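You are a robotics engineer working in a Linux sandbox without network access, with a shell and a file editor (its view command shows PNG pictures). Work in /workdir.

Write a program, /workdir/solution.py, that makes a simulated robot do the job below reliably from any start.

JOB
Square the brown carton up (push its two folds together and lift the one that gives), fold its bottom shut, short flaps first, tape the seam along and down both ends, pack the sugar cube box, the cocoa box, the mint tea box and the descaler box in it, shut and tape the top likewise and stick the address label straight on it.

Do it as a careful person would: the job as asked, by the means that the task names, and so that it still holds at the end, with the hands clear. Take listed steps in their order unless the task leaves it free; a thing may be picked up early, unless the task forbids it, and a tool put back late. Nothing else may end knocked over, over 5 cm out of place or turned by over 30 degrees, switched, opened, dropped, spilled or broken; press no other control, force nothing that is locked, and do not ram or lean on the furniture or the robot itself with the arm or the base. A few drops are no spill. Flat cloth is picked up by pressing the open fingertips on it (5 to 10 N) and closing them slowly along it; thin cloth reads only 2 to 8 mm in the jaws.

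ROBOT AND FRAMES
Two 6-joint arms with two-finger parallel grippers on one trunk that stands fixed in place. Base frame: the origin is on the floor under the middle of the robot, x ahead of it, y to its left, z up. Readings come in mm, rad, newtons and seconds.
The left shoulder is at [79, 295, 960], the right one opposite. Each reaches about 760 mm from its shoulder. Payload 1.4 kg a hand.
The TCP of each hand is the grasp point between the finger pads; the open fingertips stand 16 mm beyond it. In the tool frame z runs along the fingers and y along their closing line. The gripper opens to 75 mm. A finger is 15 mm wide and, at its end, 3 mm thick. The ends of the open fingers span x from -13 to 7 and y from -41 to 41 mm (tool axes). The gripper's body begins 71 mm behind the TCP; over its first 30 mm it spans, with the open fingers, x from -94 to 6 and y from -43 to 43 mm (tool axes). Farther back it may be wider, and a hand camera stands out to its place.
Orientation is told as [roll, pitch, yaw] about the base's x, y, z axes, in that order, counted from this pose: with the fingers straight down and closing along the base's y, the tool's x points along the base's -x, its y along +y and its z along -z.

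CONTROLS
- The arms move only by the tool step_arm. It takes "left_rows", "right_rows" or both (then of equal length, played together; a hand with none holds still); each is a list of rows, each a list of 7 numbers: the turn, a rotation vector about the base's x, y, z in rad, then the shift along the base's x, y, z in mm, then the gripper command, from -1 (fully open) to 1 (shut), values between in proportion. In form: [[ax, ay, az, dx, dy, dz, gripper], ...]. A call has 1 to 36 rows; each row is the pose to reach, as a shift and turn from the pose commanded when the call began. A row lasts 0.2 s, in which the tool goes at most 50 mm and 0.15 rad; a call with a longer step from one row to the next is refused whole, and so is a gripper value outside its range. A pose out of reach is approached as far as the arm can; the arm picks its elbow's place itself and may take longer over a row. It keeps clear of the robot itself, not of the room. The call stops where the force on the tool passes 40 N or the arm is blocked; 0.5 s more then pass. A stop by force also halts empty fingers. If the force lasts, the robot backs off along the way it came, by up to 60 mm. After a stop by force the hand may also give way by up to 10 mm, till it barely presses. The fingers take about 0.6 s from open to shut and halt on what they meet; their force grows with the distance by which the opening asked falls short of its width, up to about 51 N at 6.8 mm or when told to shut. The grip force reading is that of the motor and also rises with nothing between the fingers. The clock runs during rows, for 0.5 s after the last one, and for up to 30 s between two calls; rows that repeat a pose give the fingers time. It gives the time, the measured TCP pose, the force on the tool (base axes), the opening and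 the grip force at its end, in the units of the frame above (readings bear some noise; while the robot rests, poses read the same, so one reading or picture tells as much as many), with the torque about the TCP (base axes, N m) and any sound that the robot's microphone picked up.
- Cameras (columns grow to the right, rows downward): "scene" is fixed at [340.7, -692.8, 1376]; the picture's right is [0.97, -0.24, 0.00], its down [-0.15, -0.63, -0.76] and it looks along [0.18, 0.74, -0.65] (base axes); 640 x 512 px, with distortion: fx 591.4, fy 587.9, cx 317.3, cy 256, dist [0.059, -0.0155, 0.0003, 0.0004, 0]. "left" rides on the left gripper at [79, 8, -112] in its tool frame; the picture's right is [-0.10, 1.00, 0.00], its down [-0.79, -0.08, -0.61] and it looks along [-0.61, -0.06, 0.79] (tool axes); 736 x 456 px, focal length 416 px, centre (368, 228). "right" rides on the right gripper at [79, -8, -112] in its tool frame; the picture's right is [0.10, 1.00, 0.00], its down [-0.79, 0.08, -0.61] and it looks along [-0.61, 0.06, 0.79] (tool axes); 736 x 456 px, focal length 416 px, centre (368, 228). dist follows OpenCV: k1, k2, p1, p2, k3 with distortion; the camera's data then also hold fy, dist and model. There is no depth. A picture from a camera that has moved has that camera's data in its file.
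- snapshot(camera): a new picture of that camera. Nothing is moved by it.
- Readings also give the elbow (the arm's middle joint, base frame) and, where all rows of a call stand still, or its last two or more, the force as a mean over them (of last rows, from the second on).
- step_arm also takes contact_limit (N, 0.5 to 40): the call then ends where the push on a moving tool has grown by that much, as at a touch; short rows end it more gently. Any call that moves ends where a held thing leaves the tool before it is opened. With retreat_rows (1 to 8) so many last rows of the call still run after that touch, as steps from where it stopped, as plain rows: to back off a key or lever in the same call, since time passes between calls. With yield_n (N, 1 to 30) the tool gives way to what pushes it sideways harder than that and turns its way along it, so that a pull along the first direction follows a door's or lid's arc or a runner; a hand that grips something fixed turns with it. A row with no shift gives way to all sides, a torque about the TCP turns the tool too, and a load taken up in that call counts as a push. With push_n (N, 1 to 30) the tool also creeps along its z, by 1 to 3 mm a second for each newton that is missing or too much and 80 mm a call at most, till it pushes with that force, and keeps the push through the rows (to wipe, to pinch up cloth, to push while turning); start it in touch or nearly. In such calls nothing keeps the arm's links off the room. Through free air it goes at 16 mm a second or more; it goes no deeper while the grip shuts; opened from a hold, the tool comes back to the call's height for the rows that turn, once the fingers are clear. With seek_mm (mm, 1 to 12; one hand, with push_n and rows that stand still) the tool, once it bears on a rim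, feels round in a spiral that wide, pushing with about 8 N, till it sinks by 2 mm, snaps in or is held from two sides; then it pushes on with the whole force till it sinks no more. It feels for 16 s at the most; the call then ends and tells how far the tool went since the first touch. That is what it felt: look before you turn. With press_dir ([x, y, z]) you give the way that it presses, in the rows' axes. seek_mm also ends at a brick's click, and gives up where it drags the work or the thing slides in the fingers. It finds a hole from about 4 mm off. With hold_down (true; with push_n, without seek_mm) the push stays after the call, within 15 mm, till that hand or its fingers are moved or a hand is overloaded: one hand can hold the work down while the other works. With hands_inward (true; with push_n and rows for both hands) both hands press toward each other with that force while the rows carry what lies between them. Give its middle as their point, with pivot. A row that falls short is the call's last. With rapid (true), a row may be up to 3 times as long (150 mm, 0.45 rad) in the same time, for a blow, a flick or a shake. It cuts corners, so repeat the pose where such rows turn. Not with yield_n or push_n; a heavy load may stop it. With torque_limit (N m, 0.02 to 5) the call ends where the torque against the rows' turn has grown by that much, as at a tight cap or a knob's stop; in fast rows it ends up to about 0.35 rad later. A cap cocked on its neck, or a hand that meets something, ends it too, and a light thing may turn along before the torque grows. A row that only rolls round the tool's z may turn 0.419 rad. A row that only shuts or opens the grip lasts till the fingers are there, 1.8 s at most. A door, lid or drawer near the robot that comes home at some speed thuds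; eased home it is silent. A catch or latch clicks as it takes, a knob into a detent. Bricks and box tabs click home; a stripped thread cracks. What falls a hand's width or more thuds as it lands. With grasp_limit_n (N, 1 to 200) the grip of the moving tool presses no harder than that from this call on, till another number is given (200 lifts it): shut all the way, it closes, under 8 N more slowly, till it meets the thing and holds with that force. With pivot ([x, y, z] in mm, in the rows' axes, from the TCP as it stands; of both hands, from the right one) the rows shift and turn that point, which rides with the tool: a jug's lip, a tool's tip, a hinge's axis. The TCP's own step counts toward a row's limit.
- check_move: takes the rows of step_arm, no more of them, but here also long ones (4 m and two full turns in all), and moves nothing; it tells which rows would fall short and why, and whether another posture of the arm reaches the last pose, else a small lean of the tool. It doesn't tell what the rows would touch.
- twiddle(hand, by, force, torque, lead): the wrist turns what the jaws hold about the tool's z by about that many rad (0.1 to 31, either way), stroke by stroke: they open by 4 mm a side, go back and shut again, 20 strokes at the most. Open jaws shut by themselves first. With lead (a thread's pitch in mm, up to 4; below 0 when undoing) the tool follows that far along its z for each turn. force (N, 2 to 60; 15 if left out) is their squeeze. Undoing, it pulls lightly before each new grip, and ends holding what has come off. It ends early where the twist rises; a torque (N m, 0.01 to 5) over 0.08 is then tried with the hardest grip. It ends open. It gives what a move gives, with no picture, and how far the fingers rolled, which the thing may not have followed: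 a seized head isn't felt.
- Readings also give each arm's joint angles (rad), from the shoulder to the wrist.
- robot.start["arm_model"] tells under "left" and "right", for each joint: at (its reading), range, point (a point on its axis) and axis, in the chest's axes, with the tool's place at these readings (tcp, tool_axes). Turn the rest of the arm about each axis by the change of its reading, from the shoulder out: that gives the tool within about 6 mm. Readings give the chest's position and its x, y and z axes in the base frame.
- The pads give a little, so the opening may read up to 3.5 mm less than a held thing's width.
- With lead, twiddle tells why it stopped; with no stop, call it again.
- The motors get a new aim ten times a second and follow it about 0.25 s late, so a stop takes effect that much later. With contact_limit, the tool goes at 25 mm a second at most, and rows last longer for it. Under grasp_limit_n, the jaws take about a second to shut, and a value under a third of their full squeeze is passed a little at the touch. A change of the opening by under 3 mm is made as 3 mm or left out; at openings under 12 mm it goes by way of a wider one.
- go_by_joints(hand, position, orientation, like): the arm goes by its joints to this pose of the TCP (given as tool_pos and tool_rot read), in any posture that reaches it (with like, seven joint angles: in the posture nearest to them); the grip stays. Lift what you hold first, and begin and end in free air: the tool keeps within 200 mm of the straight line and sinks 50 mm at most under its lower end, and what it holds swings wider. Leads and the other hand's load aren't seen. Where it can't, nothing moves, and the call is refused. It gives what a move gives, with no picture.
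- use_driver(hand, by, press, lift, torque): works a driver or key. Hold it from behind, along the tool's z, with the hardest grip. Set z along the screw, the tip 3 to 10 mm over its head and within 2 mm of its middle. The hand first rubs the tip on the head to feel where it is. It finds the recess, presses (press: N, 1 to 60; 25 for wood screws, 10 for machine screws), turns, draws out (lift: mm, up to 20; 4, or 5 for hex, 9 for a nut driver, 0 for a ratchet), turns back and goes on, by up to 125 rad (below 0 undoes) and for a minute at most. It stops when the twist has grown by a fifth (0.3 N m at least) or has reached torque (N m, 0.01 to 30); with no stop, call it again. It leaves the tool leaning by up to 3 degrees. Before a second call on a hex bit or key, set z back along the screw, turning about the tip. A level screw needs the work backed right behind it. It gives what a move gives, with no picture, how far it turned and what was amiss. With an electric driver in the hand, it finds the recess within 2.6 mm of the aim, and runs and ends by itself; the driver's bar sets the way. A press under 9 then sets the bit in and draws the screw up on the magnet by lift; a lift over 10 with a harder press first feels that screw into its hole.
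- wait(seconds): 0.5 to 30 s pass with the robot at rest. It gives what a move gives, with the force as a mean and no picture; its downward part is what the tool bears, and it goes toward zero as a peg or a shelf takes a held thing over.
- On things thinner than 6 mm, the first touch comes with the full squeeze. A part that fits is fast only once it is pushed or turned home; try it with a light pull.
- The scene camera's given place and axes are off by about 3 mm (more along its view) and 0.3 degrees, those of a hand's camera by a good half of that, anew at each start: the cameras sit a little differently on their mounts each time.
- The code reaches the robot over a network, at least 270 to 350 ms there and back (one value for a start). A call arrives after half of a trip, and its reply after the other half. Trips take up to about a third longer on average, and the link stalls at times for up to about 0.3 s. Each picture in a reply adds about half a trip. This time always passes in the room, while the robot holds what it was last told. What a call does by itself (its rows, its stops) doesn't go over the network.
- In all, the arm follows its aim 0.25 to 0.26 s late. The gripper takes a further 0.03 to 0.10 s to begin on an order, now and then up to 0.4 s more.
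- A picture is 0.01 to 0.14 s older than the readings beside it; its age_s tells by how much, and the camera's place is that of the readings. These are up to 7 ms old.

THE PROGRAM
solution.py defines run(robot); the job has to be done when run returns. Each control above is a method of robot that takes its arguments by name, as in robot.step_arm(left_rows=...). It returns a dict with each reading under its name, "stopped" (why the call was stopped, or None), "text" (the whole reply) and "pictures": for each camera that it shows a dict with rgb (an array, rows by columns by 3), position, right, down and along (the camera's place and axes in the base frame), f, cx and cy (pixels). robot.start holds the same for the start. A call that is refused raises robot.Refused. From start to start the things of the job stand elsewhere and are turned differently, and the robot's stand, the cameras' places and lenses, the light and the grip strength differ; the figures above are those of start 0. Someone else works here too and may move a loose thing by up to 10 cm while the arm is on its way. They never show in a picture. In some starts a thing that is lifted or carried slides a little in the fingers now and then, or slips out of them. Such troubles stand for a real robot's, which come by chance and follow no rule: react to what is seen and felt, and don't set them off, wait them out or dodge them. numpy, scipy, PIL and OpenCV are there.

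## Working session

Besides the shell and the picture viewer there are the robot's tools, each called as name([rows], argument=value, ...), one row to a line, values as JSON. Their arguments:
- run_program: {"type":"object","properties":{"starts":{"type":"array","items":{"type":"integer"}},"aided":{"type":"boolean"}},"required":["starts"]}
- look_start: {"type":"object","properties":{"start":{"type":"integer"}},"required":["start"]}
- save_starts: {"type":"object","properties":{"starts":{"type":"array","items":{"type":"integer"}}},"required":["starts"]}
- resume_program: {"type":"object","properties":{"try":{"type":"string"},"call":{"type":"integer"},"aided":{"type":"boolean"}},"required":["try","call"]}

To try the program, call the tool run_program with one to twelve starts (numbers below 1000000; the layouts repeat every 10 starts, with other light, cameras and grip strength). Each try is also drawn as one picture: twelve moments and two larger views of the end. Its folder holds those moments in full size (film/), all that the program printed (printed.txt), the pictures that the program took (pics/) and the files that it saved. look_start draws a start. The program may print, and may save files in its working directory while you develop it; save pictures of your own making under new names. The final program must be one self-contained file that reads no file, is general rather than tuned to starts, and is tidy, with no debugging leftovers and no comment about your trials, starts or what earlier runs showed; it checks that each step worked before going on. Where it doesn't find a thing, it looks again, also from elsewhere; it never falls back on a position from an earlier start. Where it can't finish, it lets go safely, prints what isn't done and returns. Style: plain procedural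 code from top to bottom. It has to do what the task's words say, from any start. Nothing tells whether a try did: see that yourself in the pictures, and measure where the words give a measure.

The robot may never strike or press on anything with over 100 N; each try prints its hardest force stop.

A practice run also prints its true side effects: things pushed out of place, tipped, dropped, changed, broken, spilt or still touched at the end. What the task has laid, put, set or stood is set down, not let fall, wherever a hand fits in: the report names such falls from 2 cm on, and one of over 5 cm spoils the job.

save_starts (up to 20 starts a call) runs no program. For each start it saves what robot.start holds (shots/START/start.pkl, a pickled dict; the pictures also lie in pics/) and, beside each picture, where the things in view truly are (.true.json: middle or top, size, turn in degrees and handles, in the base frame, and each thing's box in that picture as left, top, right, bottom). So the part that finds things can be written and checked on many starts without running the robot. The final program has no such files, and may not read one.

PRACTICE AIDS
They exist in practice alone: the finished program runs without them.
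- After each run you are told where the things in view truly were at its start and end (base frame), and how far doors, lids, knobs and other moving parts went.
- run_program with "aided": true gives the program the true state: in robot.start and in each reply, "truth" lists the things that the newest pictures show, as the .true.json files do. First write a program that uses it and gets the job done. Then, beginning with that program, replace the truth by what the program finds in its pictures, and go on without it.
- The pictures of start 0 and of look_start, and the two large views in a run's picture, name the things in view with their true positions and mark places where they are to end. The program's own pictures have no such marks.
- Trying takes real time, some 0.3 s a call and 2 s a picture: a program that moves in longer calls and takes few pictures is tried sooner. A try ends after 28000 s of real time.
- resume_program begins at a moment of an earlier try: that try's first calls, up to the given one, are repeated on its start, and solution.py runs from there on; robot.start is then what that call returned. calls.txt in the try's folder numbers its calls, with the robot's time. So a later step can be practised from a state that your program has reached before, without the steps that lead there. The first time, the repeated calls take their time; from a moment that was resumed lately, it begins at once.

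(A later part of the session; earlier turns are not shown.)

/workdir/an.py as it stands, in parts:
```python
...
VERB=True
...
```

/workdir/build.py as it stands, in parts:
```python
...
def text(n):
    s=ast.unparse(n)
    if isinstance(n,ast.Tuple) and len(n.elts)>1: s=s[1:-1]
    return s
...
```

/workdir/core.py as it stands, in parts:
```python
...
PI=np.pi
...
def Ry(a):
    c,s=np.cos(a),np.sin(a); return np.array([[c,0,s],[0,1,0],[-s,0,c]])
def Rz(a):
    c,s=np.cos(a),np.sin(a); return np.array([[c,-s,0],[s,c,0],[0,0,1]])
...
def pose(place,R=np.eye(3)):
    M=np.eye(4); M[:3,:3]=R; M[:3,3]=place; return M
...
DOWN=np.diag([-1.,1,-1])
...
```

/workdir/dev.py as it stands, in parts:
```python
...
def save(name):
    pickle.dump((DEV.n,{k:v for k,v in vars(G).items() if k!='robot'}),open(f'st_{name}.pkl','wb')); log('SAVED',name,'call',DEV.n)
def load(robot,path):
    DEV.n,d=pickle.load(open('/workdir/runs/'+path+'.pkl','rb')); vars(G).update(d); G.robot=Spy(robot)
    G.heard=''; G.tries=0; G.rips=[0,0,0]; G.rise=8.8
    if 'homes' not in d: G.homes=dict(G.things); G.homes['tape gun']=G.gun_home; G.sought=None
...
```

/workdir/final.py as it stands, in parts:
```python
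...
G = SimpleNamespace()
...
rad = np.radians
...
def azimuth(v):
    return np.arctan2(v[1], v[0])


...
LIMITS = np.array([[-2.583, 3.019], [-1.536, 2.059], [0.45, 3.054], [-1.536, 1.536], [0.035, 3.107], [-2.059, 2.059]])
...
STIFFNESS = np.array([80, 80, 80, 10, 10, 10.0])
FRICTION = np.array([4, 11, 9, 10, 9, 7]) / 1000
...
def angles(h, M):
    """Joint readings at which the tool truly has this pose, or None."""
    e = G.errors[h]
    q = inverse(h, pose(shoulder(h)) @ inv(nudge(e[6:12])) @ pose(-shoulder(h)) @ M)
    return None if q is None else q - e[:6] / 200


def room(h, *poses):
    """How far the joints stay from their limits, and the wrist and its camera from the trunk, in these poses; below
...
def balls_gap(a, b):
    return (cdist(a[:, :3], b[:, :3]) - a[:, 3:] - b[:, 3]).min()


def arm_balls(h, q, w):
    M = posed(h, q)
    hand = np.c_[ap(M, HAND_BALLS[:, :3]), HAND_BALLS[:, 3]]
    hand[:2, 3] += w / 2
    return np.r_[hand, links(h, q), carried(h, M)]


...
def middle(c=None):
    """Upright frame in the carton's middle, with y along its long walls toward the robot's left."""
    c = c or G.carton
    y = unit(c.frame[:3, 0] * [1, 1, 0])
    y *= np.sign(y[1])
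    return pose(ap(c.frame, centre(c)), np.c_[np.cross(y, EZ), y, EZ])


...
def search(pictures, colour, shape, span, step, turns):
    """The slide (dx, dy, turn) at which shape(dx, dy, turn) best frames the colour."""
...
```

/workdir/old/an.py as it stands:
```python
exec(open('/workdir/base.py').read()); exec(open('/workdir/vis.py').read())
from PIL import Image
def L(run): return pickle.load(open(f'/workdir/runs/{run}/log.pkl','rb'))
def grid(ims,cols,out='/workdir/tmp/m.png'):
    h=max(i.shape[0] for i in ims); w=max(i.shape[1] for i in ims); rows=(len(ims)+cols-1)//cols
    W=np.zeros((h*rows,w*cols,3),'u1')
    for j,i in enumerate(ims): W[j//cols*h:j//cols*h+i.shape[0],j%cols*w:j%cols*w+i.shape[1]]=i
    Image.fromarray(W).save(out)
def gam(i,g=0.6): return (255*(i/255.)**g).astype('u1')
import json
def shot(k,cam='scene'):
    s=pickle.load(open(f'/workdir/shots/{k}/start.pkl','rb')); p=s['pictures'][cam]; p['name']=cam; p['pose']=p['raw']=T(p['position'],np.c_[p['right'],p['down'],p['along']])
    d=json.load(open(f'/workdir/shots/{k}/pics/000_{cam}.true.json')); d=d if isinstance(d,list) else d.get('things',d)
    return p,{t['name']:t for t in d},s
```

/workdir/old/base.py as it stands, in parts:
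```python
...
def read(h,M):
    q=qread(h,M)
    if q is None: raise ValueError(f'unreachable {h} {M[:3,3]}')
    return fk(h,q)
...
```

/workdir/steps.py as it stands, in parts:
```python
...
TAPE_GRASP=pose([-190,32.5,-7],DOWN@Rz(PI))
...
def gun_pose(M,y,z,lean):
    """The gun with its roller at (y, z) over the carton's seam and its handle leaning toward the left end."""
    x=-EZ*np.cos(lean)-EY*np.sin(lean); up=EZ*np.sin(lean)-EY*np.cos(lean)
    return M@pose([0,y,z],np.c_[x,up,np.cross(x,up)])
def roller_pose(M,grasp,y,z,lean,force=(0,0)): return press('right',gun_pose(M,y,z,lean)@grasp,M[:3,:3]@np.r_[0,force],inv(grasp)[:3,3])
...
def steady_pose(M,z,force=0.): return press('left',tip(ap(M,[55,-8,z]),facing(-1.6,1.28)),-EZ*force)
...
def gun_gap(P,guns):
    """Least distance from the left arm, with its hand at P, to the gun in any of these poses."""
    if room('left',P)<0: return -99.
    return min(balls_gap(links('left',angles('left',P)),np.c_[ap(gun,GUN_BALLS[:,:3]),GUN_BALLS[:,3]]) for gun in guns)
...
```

View /workdir/tmp/m.png

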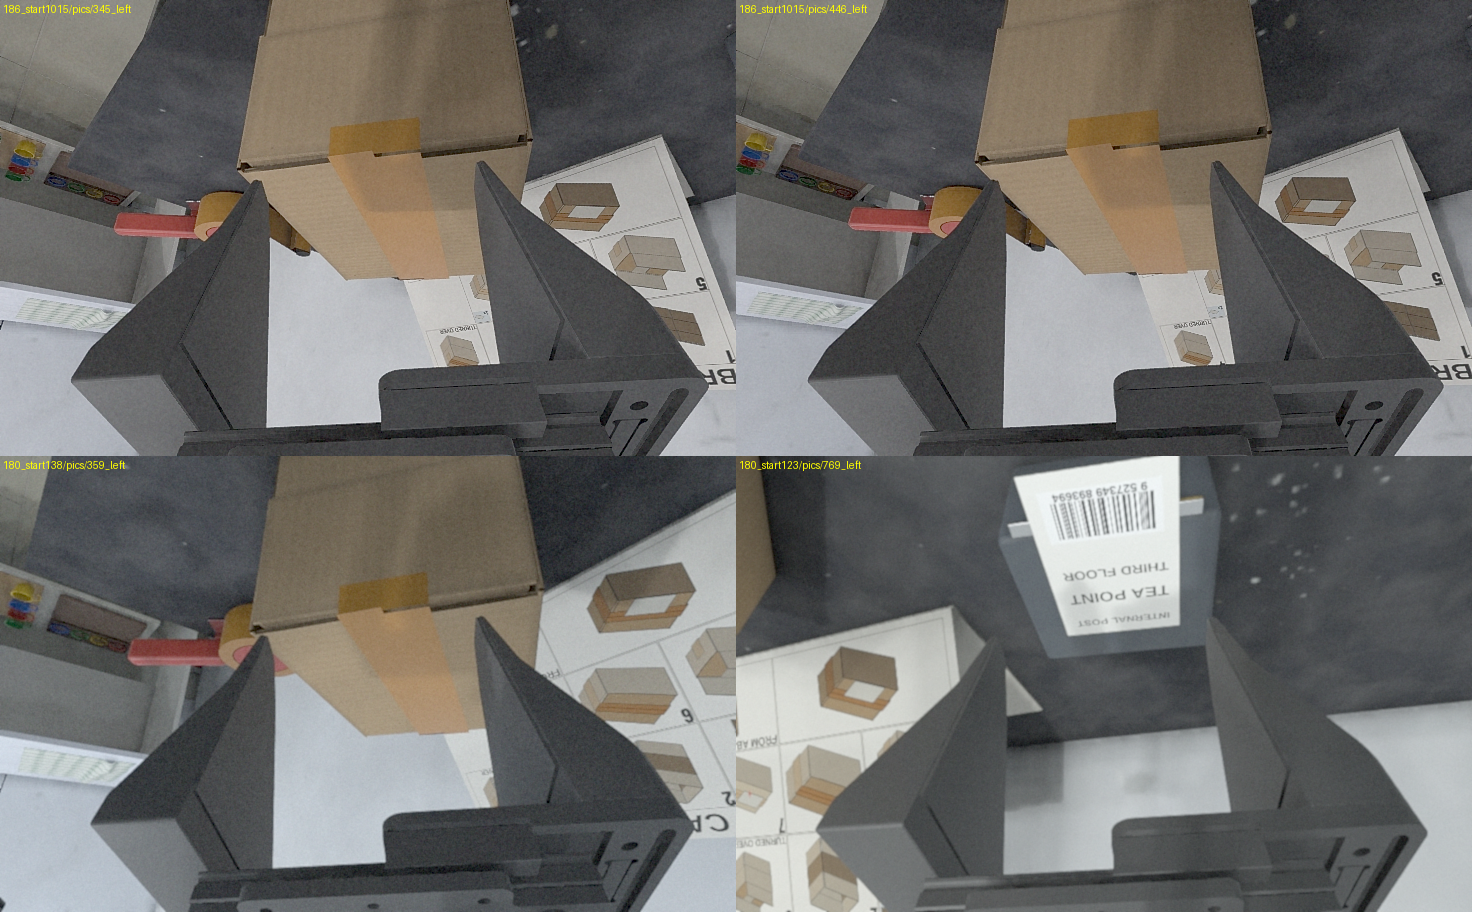

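```bash
cd /workdir && cat > tmp/lean.py <<'E'
import re,glob,sys,numpy as np
num=lambda s: np.array([float(x) for x in s.split()])
rows=[]
for d in sorted(sum((glob.glob(f'runs/{p}*') for p in sys.argv[1:]),[])):
    try: L=open(d+'/dbg.txt').read().split('\n')
    except: continue
    st=None
    for l in L:
        if l.startswith('== '): st=l.split()[1]
        m=re.match(r'\s+SEE carton \[([^\]]*)\] (\S+)',l)
        if m: c=num(m[1]); hd=np.radians(float(m[2]))
        m=re.match(r'#\d+ t=\S+ R \[([^\]]*)\] e=\[([^\]]*)\] F=\[([^\]]*)\]',l)
        if m: tcp=num(m[1]); F=num(m[3])
        m=re.match(r'\s+roll \[([^\]]*)\]',l)
        if m:
            r=num(m[1]); ey=np.array([np.cos(hd),np.sin(hd),0]); t=tcp-c; lean=np.degrees(np.arctan2(t@ey-r[1],t[2]-r[2])+np.arctan2(32.5,190))
            if 'seq' in globals() and seq is not None: seq.append((r[1],r[2],lean))
        if l.startswith('  touch'): near=num(re.search(r'\[([^\]]*)\]',l)[1])[1]; seq=None
        if l.startswith('  far'): seq=[]
        if l.startswith('  down'): k=len(seq)
        if l.startswith('  sounds'):
            far=eval(l[9:])[2].count('rip'); rows.append((far,d[5:],st,near,seq,k))
for far,d,st,near,seq,k in sorted(rows,key=lambda r:(r[0],r[4][r[5]-1][2])):
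    print(far,d,st,'%.0f'%near,' '.join('(%.0f,%.0f,%.0f)'%s for s in seq[:k]),'|',len(seq)-k,'%.0f'%seq[-1][2])
E
python3 tmp/lean.py 153_ 154_ 155_ 175_ 180_ | awk 'NR<=24 || NR%6==0'
```

```text
1 180_start138 9 -115 (126,35,61) (113,20,62) (113,9,62) (113,-2,63) | 4 -1
1 153_start85 9 -112 (122,41,62) (111,24,63) (112,12,63) (112,2,63) (111,0,63) | 4 -1
1 154_start95 9 -111 (124,40,62) (111,23,63) (111,13,63) (111,2,64) (111,-2,64) | 4 -2
1 180_start123 9 -114 (123,34,61) (104,17,64) (104,6,64) (104,1,64) | 4 -1
2 155_start106 9 -118 (121,39,61) (109,22,62) (109,11,62) (109,1,62) | 3 -1
2 155_start102 21 -111 (126,35,61) (120,18,61) (120,-1,62) | 1 -1
2 175_start118 9 -116 (123,37,61) (114,19,62) (114,9,62) (113,-0,62) | 4 -1
2 153_start80 9 -115 (122,39,61) (114,19,62) (115,8,62) (114,1,62) | 4 -1
2 175_start118 21 -114 (124,36,62) (117,19,62) (118,8,62) (118,0,62) | 2 -1
2 155_start100 21 -116 (122,35,60) (112,11,61) (112,-1,62) | 2 -0
2 154_start92 9 -114 (125,37,61) (113,20,62) (113,11,62) (113,-0,62) | 3 -0
2 180_start127 9 -113 (124,35,61) (113,18,62) (113,8,62) (113,0,62) | 4 -1
2 175_start112 9 -115 (123,37,61) (113,18,62) (113,8,62) (113,1,62) | 4 0
2 153_start82 21 -115 (122,37,62) (116,20,62) (116,2,63) (116,1,63) | 4 -1
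2 154_start96 9 -115 (122,39,62) (113,23,63) (112,12,63) (112,1,63) | 4 -1
2 175_start114 9 -115 (124,40,62) (115,23,63) (114,12,63) (114,3,63) (115,0,63) | 4 -0
2 175_start112 21 -118 (124,37,62) (118,20,62) (118,3,62) (118,-1,63) | 1 -0
2 153_start88 21 -117 (123,35,62) (118,19,62) (117,7,62) (117,-3,63) | 1 -1
2 180_start138 21 -116 (124,33,61) (111,18,62) (111,1,63) | 3 37
2 175_start110 21 -115 (122,39,61) (114,23,62) (113,10,62) (113,-8,63) | 1 -1
2 155_start105 9 -112 (123,39,61) (114,23,63) (114,12,63) (114,1,63) | 4 6
2 154_start94 9 -119 (123,37,61) (111,21,63) (111,10,63) (111,1,63) | 4 -0
2 153_start87 21 -112 (122,36,61) (113,19,62) (113,1,63) | 2 -0
2 154_start98 21 -116 (125,35,61) (115,19,62) (115,7,62) (115,-4,63) | 1 -1
2 180_start131 9 -114 (124,39,61) (109,23,63) (110,12,63) (110,3,63) (110,-2,63) | 4 -1
2 154_start94 21 -118 (124,36,62) (116,17,63) (116,3,63) | 1 -1
2 175_start114 21 -114 (124,39,62) (116,15,63) (115,0,64) | 2 -1
2 155_start103 21 -111 (125,37,61) (116,18,63) (114,5,64) (114,-2,64) | 1 -1
3 180_start122 9 -114 (125,38,61) (112,21,62) (112,10,62) (112,1,62) | 4 -1
3 153_start89 9 -113 (125,36,61) (114,21,62) (114,12,62) (113,0,62) | 4 -1
3 153_start85 9 -114 (123,40,61) (112,25,62) (112,14,63) (112,5,63) (112,-1,63) | 4 -1
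3 180_start120 9 -113 (124,42,62) (113,24,63) (113,15,63) (113,3,63) (114,0,63) | 4 -1
3 175_start115 9 -116 (126,41,61) (113,23,63) (113,13,63) (114,3,63) (114,0,63) | 4 -0
3 180_start131 21 -114 (124,39,61) (117,23,62) (117,7,63) (117,-3,63) | 2 -0
3 153_start81 21 -116 (125,38,61) (116,24,62) (116,10,63) (115,-5,63) | 1 -1
3 154_start92 21 -115 (123,36,62) (114,21,63) (114,6,63) (115,-2,63) | 1 -1
3 175_start115 21 -116 (122,38,62) (115,21,63) (114,10,63) (114,-7,64) | 1 -1
```

```bash
cd /workdir && sed -n 3,31p steps.py; cat > tmp/wl.py <<'E'
exec(open('an.py').read()); VERB=False
for run in ('120','123','125','127','138','134'):
  for st in ('8','20'):
    DEV.n,s=pickle.load(open(f'runs/180_start{run}/st_{st}.pkl','rb')); vars(G).update(s); G.tries=0
    M=middle(); out=[]
    for lean in (62,66,70,74):
        P=roller_pose(M,TAPE_GRASP,121,1,rad(lean),(-5,0)); Q=gun_pose(M,121,1,rad(lean))@TAPE_GRASP
        q=angles('right',P); ql=angles('left',steady_pose(M,58))
        out.append('%d: room %.2f/%.2f gap %.0f arms %.0f'%(lean,room('right',P),room('right',Q),gun_gap(steady_pose(M,58),[gun_pose(M,121,z,rad(lean)) for z in (35,1)]),balls_gap(arm_balls('right',angles('right',gun_pose(M,121,35,rad(lean))@TAPE_GRASP),22),arm_balls('left',ql,0))))
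    print(run,st,M[:3,3].round(),round(np.degrees(azimuth(M[:3,1]))),' | '.join(out), None if q is None else q.round(2))
print(LIMITS,STIFFNESS,FRICTION)
E
python3 tmp/wl.py
```

```text
def best(options,ratings):
    """The first of the options whose ratings all reach 1, or else the one whose worst rating is highest."""
    top,choice=-np.inf,None
    for option in options:
        worst=1.; DEV.k=0
        for rating in ratings(option):
            DEV.k+=1
            if rating<worst: DEV.w=DEV.k
            worst=min(worst,rating)
            if worst<top+0.04: break
        else: top,choice=worst,option; DEV.at=vars(DEV).get('w')
        if top>0.95: break
    log('  best of rated %.2f'%top,'@%s'%DEV.at,ratings.__qualname__)
    return choice
def surroundings(*spared):
    """Points of all the things but the carton."""
    return cloud([part for name in G.things if name not in spared for part in solids(name)],15)
def reachable(h,*poses):
    margin=room(h,*poses); return margin/0.12 if margin>0.02 else margin-9
def fitness(h,w,poses,points):
    """Ratings of how far a hand in these poses is within reach, and how far from the points and the table."""
    for M in poses:
        yield reachable(h,M); yield min(hand_gaps(M,w,points).min(),hand_height(M,w)+4)/12
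def spaced(slabs,points,gap=15): return(slab_gap(points,[s])/gap for s in slabs)
def places(x,y,z,headings):
    """Frames for the carton's middle round a place, the nearest first; the headings of its length are in degrees."""
    grid=product(range(-75,76,15),range(-90,91,15),range(len(headings)))
    for dx,dy,k in sorted(grid,key=lambda at: np.hypot(at[0],at[1])+12*at[2]):
        if x+dx>G.table_front+60: yield pose([x+dx,y+dy,z],Rz(rad(headings[k]-90)))
120 8 [492. -83. 877.] 145 62: room 0.39/0.37 gap 63 arms 98 | 66: room 0.23/0.22 gap 67 arms 102 | 70: room 0.08/0.06 gap 65 arms 107 | 74: room -0.06/-0.09 gap 67 arms 112 [ 1.3  0.3  2.6 -1.4  2.  -1.3]
120 20 [ 506. -106.  804.] 142 62: room 0.00/-0.02 gap 72 arms 101 | 66: room -0.06/-0.08 gap 76 arms 108 | 70: room -0.12/-0.14 gap 80 arms 117 | 74: room -0.17/-0.19 gap 85 arms 126 [ 1.2  0.7  2.6 -1.7  2.  -1.3]
123 8 [471. -96. 877.] 144 62: room 0.27/0.29 gap 67 arms 99 | 66: room 0.12/0.14 gap 69 arms 106 | 70: room -0.04/-0.01 gap 67 arms 113 | 74: room -0.19/-0.17 gap 70 arms 114 [ 1.4  0.3  2.6 -1.4  2.2 -1.3]
123 20 [ 478. -100.  804.] 137 62: room 0.02/-0.02 gap 55 arms 92 | 66: room -0.03/-0.09 gap 57 arms 97 | 70: room -0.07/-0.15 gap 63 arms 100 | 74: room -0.12/-0.20 gap 69 arms 103 [ 1.4  0.8  2.5 -1.6  2.3 -1.3]
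125 8 [488. -98. 877.] 147 62: room 0.35/0.35 gap 77 arms 106 | 66: room 0.20/0.19 gap 84 arms 113 | 70: room 0.04/0.03 gap 83 arms 120 | 74: room -0.11/-0.12 gap 85 arms 127 [ 1.3  0.3  2.7 -1.4  2.  -1.3]
125 20 [535. -75. 804.] 147 62: room 0.01/-0.00 gap 70 arms 103 | 66: room -0.05/-0.06 gap 77 arms 108 | 70: room -0.11/-0.12 gap 79 arms 114 | 74: room -0.17/-0.18 gap 85 arms 122 [ 1.2  0.8  2.5 -1.7  1.9 -1.3]
127 8 [495. -89. 877.] 146 62: room 0.34/0.32 gap 74 arms 109 | 66: room 0.24/0.23 gap 80 arms 113 | 70: room 0.09/0.07 gap 78 arms 118 | 74: room -0.05/-0.08 gap 80 arms 124 [ 1.3  0.3  2.7 -1.4  2.  -1.4]
127 20 [527. -87. 804.] 143 62: room -0.01/-0.03 gap 61 arms 97 | 66: room -0.06/-0.08 gap 69 arms 102 | 70: room -0.12/-0.13 gap 71 arms 109 | 74: room -0.17/-0.18 gap 78 arms 117 [ 1.2  0.8  2.5 -1.7  2.  -1.4]
138 8 [475. -88. 877.] 147 62: room 0.28/0.29 gap 81 arms 111 | 66: room 0.13/0.14 gap 81 arms 117 | 70: room -0.03/-0.01 gap 80 arms 123 | 74: room -0.19/-0.17 gap 82 arms 123 [ 1.4  0.3  2.7 -1.4  2.1 -1.4]
138 20 [525. -85. 804.] 147 62: room 0.05/0.04 gap 74 arms 105 | 66: room -0.01/-0.02 gap 79 arms 110 | 70: room -0.07/-0.08 gap 82 arms 116 | 74: room -0.13/-0.14 gap 88 arms 124 [ 1.2  0.8  2.6 -1.7  1.9 -1.4]
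134 8 [487. -86. 877.] 145 62: room 0.35/0.35 gap 69 arms 101 | 66: room 0.20/0.19 gap 72 arms 108 | 70: room 0.05/0.03 gap 70 arms 115 | 74: room -0.10/-0.12 gap 73 arms 117 [ 1.3  0.3  2.6 -1.4  2.  -1.3]
134 20 [ 488. -117.  804.] 138 62: room 0.01/-0.02 gap 67 arms 94 | 66: room -0.05/-0.07 gap 69 arms 103 | 70: room -0.10/-0.13 gap 72 arms 112 | 74: room -0.15/-0.17 gap 75 arms 121 [ 1.3  0.8  2.5 -1.7  2.1 -1.3]
[[-2.6  3. ]
 [-1.5  2.1]
 [ 0.5  3.1]
 [-1.5  1.5]
 [ 0.   3.1]
 [-2.1  2.1]] [80. 80. 80. 10. 10. 10.] [0. 0. 0. 0. 0. 0.]
```

```bash
cd /workdir && sed -n '/^def room/,/^def toward/p' core.py; sed -n '/^def station/,/^def clamp_pose/p' steps.py; cat > tmp/wl.py <<'E'
exec(open('an.py').read()); VERB=False
np.set_printoptions(precision=2,suppress=True,linewidth=200)
DEV.n,s=pickle.load(open(f'runs/180_start127/st_20.pkl','rb')); vars(G).update(s); G.tries=0
M=middle(); print(LIMITS.T)
def most(M,z,grasp=TAPE_GRASP):
    return max([l for l in range(40,90) if room('right',roller_pose(M,grasp,119,z,rad(l),(-5,0)))>0.02],default=0)
for tilt in(-20,-10,0,10,20):
    g=pose([-190,32.5,-7],Ry(rad(tilt))@DOWN@Rz(PI)); print(tilt,[most(M,z,g) for z in(31,20,10,1)],angles('right',roller_pose(M,g,119,1,rad(62),(-5,0))))
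for hd in(130,140,150,160):
    print('heading',hd)
    for x in(460,490,520,550):
        print(x,[most(pose([x,y,804],Rz(rad(hd-90))),1) for y in(-160,-130,-100,-70,-40)])
E
python3 tmp/wl.py; for d in runs/180_*; do sed -n '/== 18 /,/== 22 /p' $d/dbg.txt | grep "place_for_taping" | tr -s ' ' | cut -d' ' -f5,6 | tr '\n' ' '; echo; done
```

```text
def room(h,*poses):
    """How far the joints stay from their limits, and the wrist and its camera from the trunk, in these poses; below zero out of reach."""
    least=9.
    for M in poses:
        q=angles(h,M)
        if q is None: return -1.
        centres=abs(ap(M,[[80,0,-114],[-44,0,-166]])); trunk=norm(np.maximum(centres-TRUNK[:,None],0),axis=2)-[28,41]
        least=min(least,(q-LIMITS[:,0]).min(),(LIMITS[:,1]-q).min(),trunk.min()/100)
    return least
def toward(h,M,d):
def station(options,ratings):
    """Slide the carton to the best of these places, unless it will do where it is."""
    present=min(ratings(middle()))
    if present>0.7: return
    place=best(options,ratings)
    if min(ratings(place))>present+0.15: slide(place)
    if min(ratings(middle()))<min(0,min(ratings(place))-0.3): slide(place,0.4)
# Where the hands clamp the end walls: to turn the carton on to its flaps, and to lay it down again.
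GRAB={False:(-22,46),True:(-62,15)}
def clamp_pose(h,M,turned,grab,out=0.,force=0.):
[[-2.58 -1.54  0.45 -1.54  0.04 -2.06]
 [ 3.02  2.06  3.05  1.54  3.11  2.06]]
-20 [74, 74, 74, 74] [ 1.27  0.43  2.37 -1.03  2.32 -1.05]
-10 [79, 77, 75, 73] [ 1.22  0.47  2.48 -1.3   2.12 -1.12]
0 [69, 66, 62, 59] [ 1.15  0.53  2.55 -1.55  1.9  -1.16]
10 [51, 44, 0, 0] [ 1.07  0.63  2.58 -1.77  1.66 -1.17]
20 [0, 0, 0, 0] [ 0.98  0.73  2.57 -1.96  1.41 -1.15]
heading 130
460 [59, 62, 62, 63, 64]
490 [60, 67, 71, 71, 71]
520 [62, 69, 75, 76, 76]
550 [64, 72, 82, 89, 89]
heading 140
460 [51, 53, 53, 53, 54]
490 [51, 54, 59, 65, 70]
520 [52, 55, 60, 66, 72]
550 [53, 57, 62, 69, 77]
heading 150
460 [0, 49, 50, 52, 52]
490 [48, 49, 50, 53, 58]
520 [48, 49, 51, 54, 59]
550 [48, 50, 52, 56, 60]
heading 160
460 [0, 0, 43, 48, 50]
490 [0, 43, 48, 48, 50]
520 [45, 47, 47, 49, 51]
550 [46, 47, 48, 49, 52]
0.83 @12 0.83 @12 0.83 @12 
0.74 @38 0.74 @38 
0.84 @3 0.84 @3 
0.52 @30 0.52 @30 0.52 @30 
0.74 @38 0.74 @38 0.74 @38 
0.85 @12 0.85 @12 0.85 @12 
0.66 @38 0.66 @38 0.66 @38 
1.00 @38 
0.66 @12 0.66 @12 0.66 @12 
0.72 @38 0.72 @38 0.72 @38 
0.55 @38 0.55 @38 0.55 @38 
0.97 @38 
```

```bash
cd /workdir; cmp solution.py final_v2.py && echo same; ls runs | tail -12; ls runs/186_start1010; ls runs/186_start1010/film
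```

```text
same
184_start138
185_start138
186_start1010
186_start1011
186_start1012
186_start1013
186_start1014
186_start1015
186_start1016
186_start1017
186_start1018
186_start1019
calls.txt
film
film.png
pics
printed.txt
solution.py
00_0s.png
01_87s.png
02_303s.png
03_464s.png
04_721s.png
05_890s.png
06_1082s.png
07_1203s.png
08_1346s.png
09_1519s.png
10_1658s.png
11_1659s.png
```

```bash
cd /workdir; python3 - <<'E'
from PIL import Image, ImageDraw
import glob
ims=[]
for s in range(1010,1020):
    im=Image.open(f'runs/186_start{s}/film.png'); print(im.size, Image.open(sorted(glob.glob(f'runs/186_start{s}/film/11_*'))[0]).size)
E
```

```text
(1280, 1000) (640, 400)
(1280, 1000) (640, 400)
(1280, 1000) (640, 400)
(1280, 1000) (640, 400)
(1280, 1000) (640, 400)
(1280, 1000) (640, 400)
(1280, 1000) (640, 400)
(1280, 1000) (640, 400)
(1280, 1000) (640, 400)
(1280, 1000) (640, 400)
```

View /workdir/runs/186_start1010/film.png

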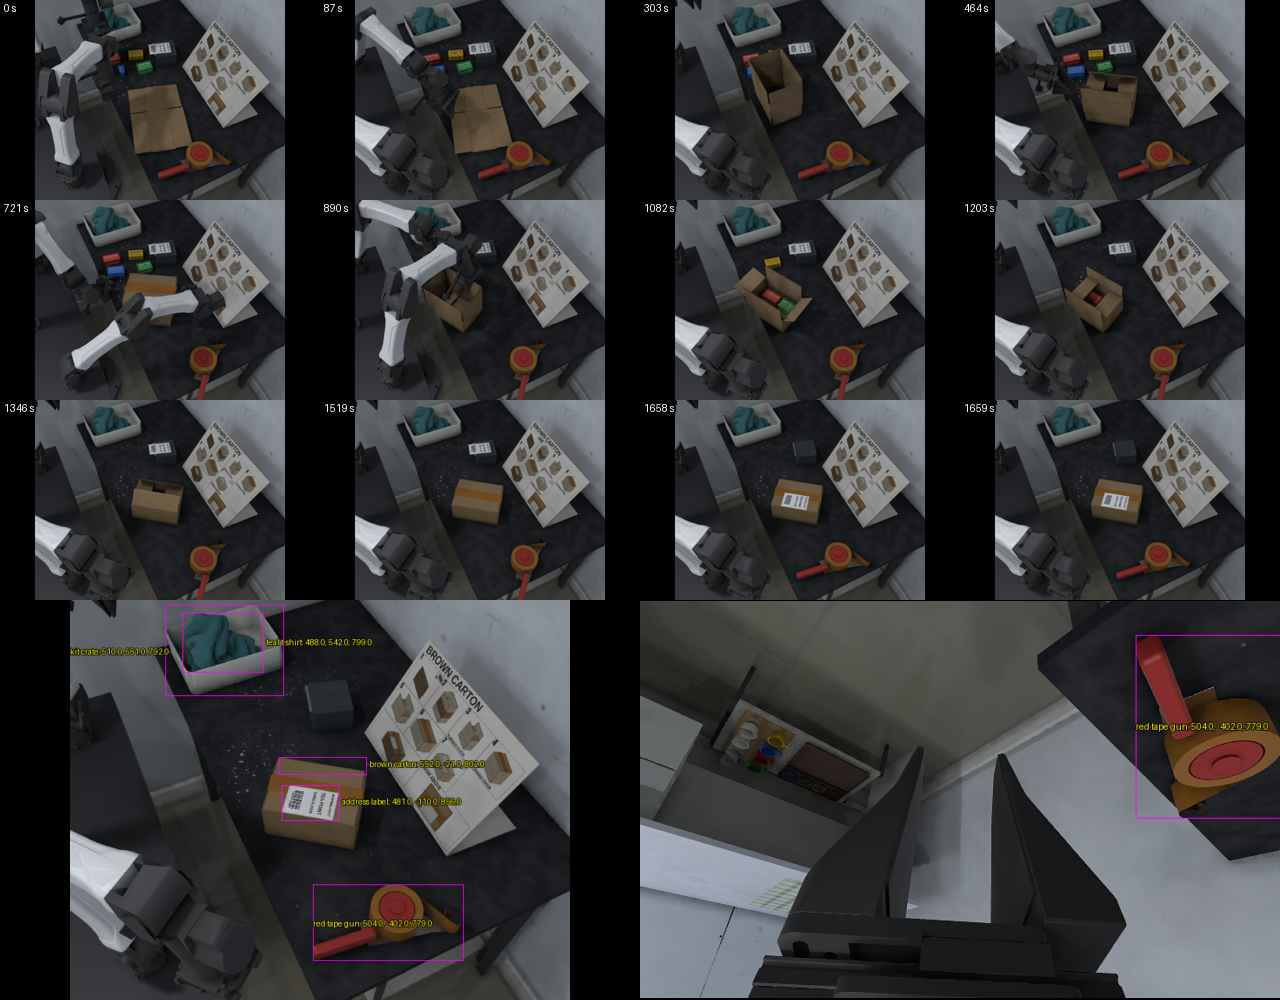

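```bash
cd /workdir; python3 - <<'E'
from PIL import Image, ImageDraw
import glob
W=Image.new('RGB',(4*440,3*400))
for i,s in enumerate(range(1010,1020)):
    im=Image.open(f'runs/186_start{s}/film.png').crop((70,600,570,1000))
    im=Image.open(sorted(glob.glob(f'runs/186_start{s}/film/11_*'))[0]).crop((190,100,410,300)).resize((440,400),Image.LANCZOS)
    ImageDraw.Draw(im).text((4,4),str(s),fill='yellow')
    W.paste(im,(i%4*440,i//4*400))
W.save('tmp/ends186.png')
E
```

```text
(no output)
```

View /workdir/tmp/ends186.png

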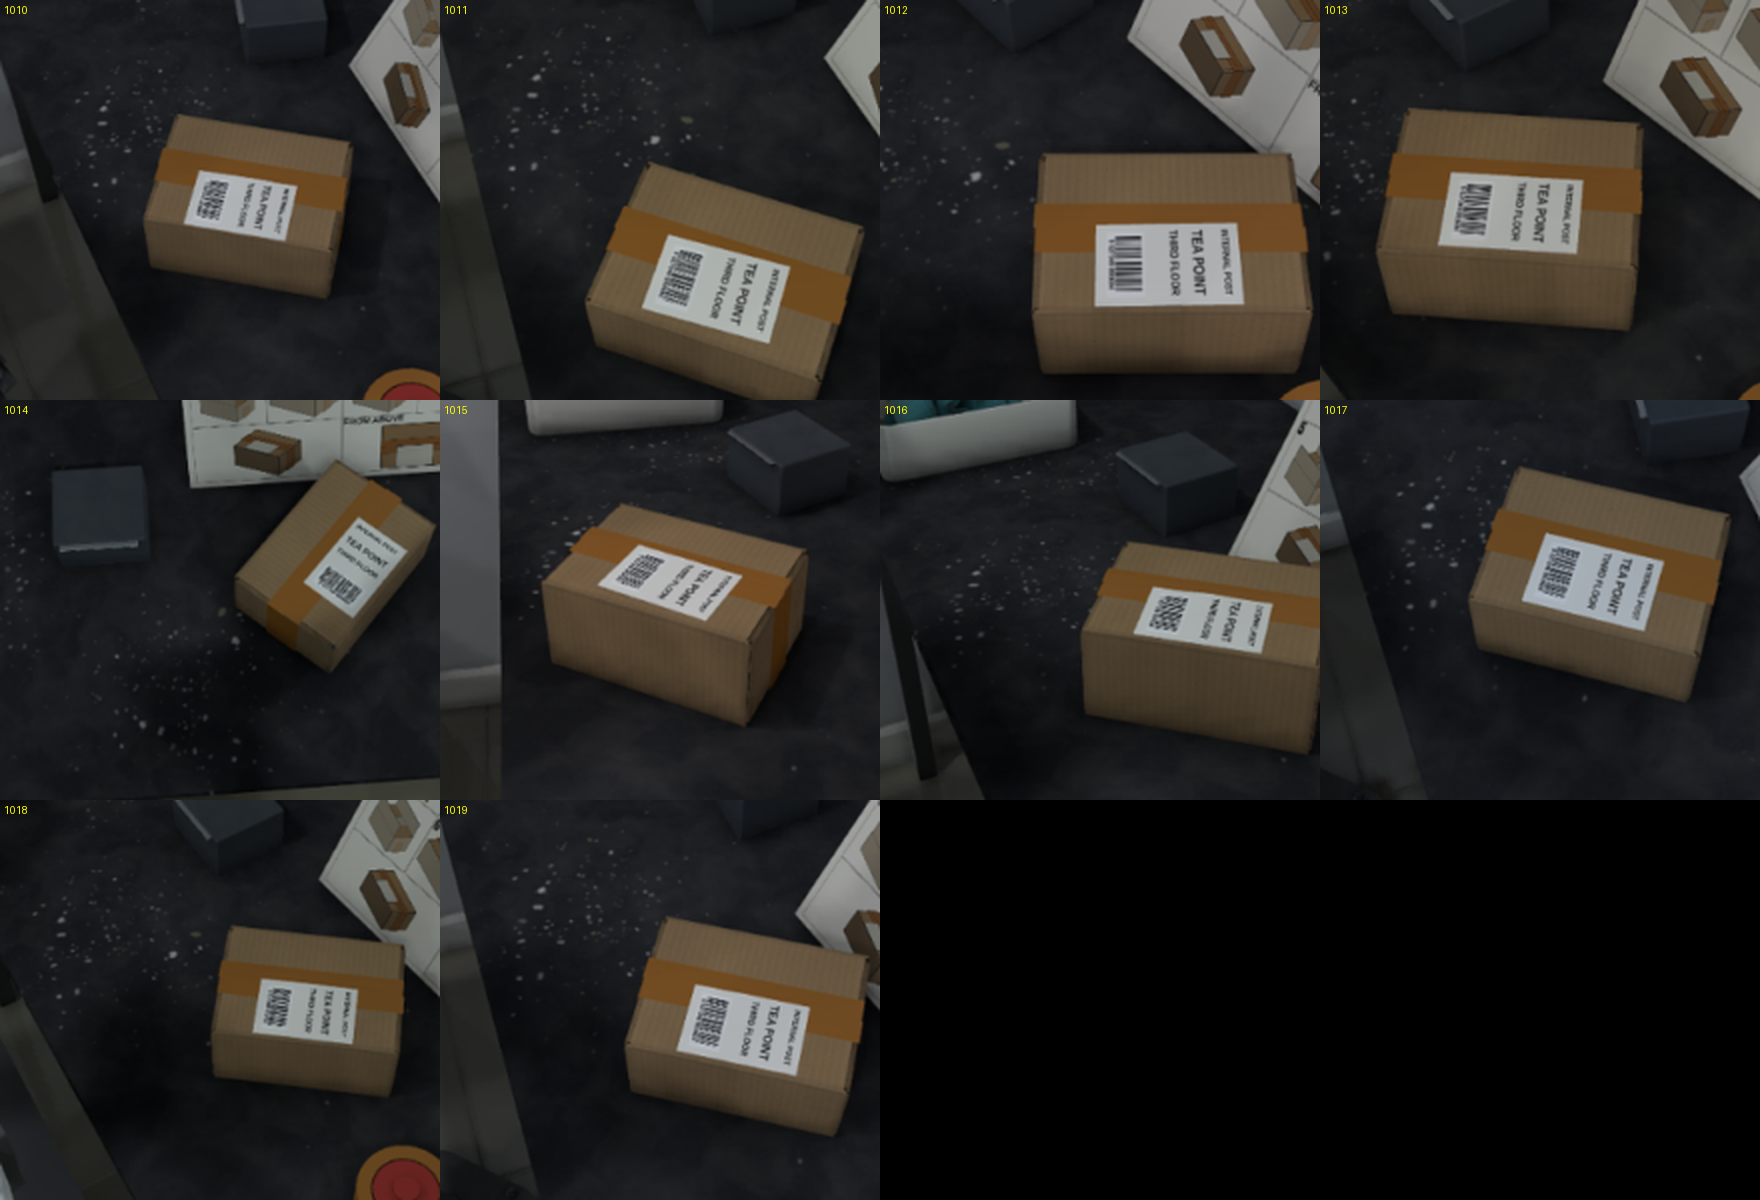

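```bash
cd /workdir; grep -n "^####\|^def " steps.py | sed -n 1,200p
```

```text
2:#### Choosing places and postures
3:def best(options,ratings):
17:def surroundings(*spared):
20:def reachable(h,*poses):
22:def fitness(h,w,poses,points):
26:def spaced(slabs,points,gap=15): return(slab_gap(points,[s])/gap for s in slabs)
27:def places(x,y,z,headings):
32:def ways(stages):
35:def expect(*states):
38:def hold(h,name,grasp,balls):
41:def release(h):
43:def lay(h,place):
52:def review(*states):
56:#### Squaring the carton up
59:def pin_pose(C,y,z): return tip(ap(C,[30,y,z]),facing(azimuth(C[:3,1])-0.3,0.85,-PI/2))
60:def bend_pose(C,skew,lean,force=0.):
65:def square_place():
80:def fold_pose(h,C,u,z,lean,inward=0.,down=0.):
87:def fold_lean(h,points,*parts):
94:def fold_leans(C,goal,points):
98:def take_folds(goal):
122:def check_folds(least):
126:def leave_folds(goal):
129:def skid_spot(h,M): return ap(M,[0,SIDE[h]*95,0])*[1,1,0]+EZ*(TABLE+3*CARD)
130:def skid_pose(h,M,z=0.,force=(0,0,0)): return press(h,tip(skid_spot(h,M)+EZ*z,facing(-0.6*SIDE[h],0.5),NAIL),force,NAIL)
131:def skid(M,N):
138:def lift_fold(goal,force):
152:def open_folds():
165:def overbend():
183:#### Moving the carton
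185:def shove_point(h,half=108):
188:def shove_pose(h,M,posture,force=0.,off=0.,half=108):
191:def shove_reach(h,M,postures=SHOVE_POSTURES):
193:def shove_postures(h,M,N,half):
204:def shove(M,N,half=108):
212:def turn_back(M):
216:def drag(M,N):
229:def slide(N,slack=1.):
241:def station(options,ratings):
250:def clamp_pose(h,M,turned,grab,out=0.,force=0.):
255:def tumble_way(M,N):
264:def tumble(to_lie):
286:def stand_pose(M,N,t,back=0.):
290:def stand_fitness(M,N,points):
293:def stand_up():
305:def pinch_card(h):
308:#### Folding the flaps
309:def short_flap_pose(h,M,R,angle,force=0.,off=0.,radius=60,face=1):
313:def splay_pose(h,M,lean,out,force=0.,off=0.,radius=64):
318:def splay_fitness(h,M,lean,points): return fitness(h,0,(splay_pose(h,M,lean,*at) for at in((0,0,16,100),(0.5,3),(1.2,4),(SPLAY[h],4.5))),points)
319:def splay_leans(M,points):
328:def splay():
340:def fold_postures(h,M,keys):
356:def fold_short(farthest):
375:def roll_pose(M,side,angle,back=0.,force=0.):
379:def keep_pose(M,z,force=0.): return press('right',tip(ap(M,[-24,0,z]),M[:3,:3]@facing(0,0.4),NAIL),-EZ*force)
380:def fold_long(side):
397:#### Taping
400:def carry_grasp(tilt=35): return pose([-190-tilt*0.186,32.5,-7],Ry(-rad(tilt))@DOWN)
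401:def rolled(grasp,roll):
404:def take_gun(grasp,roll=0.):
410:def gun_fitness(place,grasps,points): return fitness('right',50,(shift(place@grasp,EZ*z) for grasp in grasps for z in(0,70)),points)
411:def carry_gun(place):
420:def turn_gun():
428:def return_gun():
433:def gun_pose(M,y,z,lean):
437:def roller_pose(M,grasp,y,z,lean,force=(0,0)): return press('right',gun_pose(M,y,z,lean)@grasp,M[:3,:3]@np.r_[0,force],inv(grasp)[:3,3])
438:def straddle_pose(M,y,z,force=0.): return press('left',tip(ap(M,[0,y,z]),M[:3,:3]@facing(-PI/2,0.55),NAIL),-EZ*force)
439:def aside_pose(M): return toward('left',tip(ap(M,[100,30,100]),facing(-PI/2,1.1)),M[:3,0]*40)
440:def steady_pose(M,z,force=0.): return press('left',tip(ap(M,[55,-8,z]),facing(-1.6,1.28)),-EZ*force)
441:def steady(M):
446:def gun_gap(P,guns):
452:def place_for_taping():
465:def sight_gun():
472:def straddle(M):
478:def run_gun():
525:def far_tail():
531:def tape():
540:#### Packing
543:def box_grasp(name):
545:def stow_pose(M,name,x,y,z,lean=0.):
549:def stow_way(name):
552:def pack_places(c):
562:def grasp_fitness(name,P,points): return fitness('left',G.sizes[name][1]+16,(P@pose([0,0,-back]) for back in(0,25,50)),points)
563:def arrive(h,**options):
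567:def take_box(name,grasp):
575:def make_way(poses,w):
581:def draw_box(name):
592:def spare_grasp(name):
598:def free_box(name):
606:def pack(name):
621:#### The label
623:def label_pose(M,height,force=0.):
627:def dab_pose(M,x,y,height,force=0.): return press('right',tip(ap(M,[x,y,52.1+height]),M[:3,:3]@facing(0.4,0.6),NAIL),-EZ*force)
628:def peel_label():
636:def stick_label():
```

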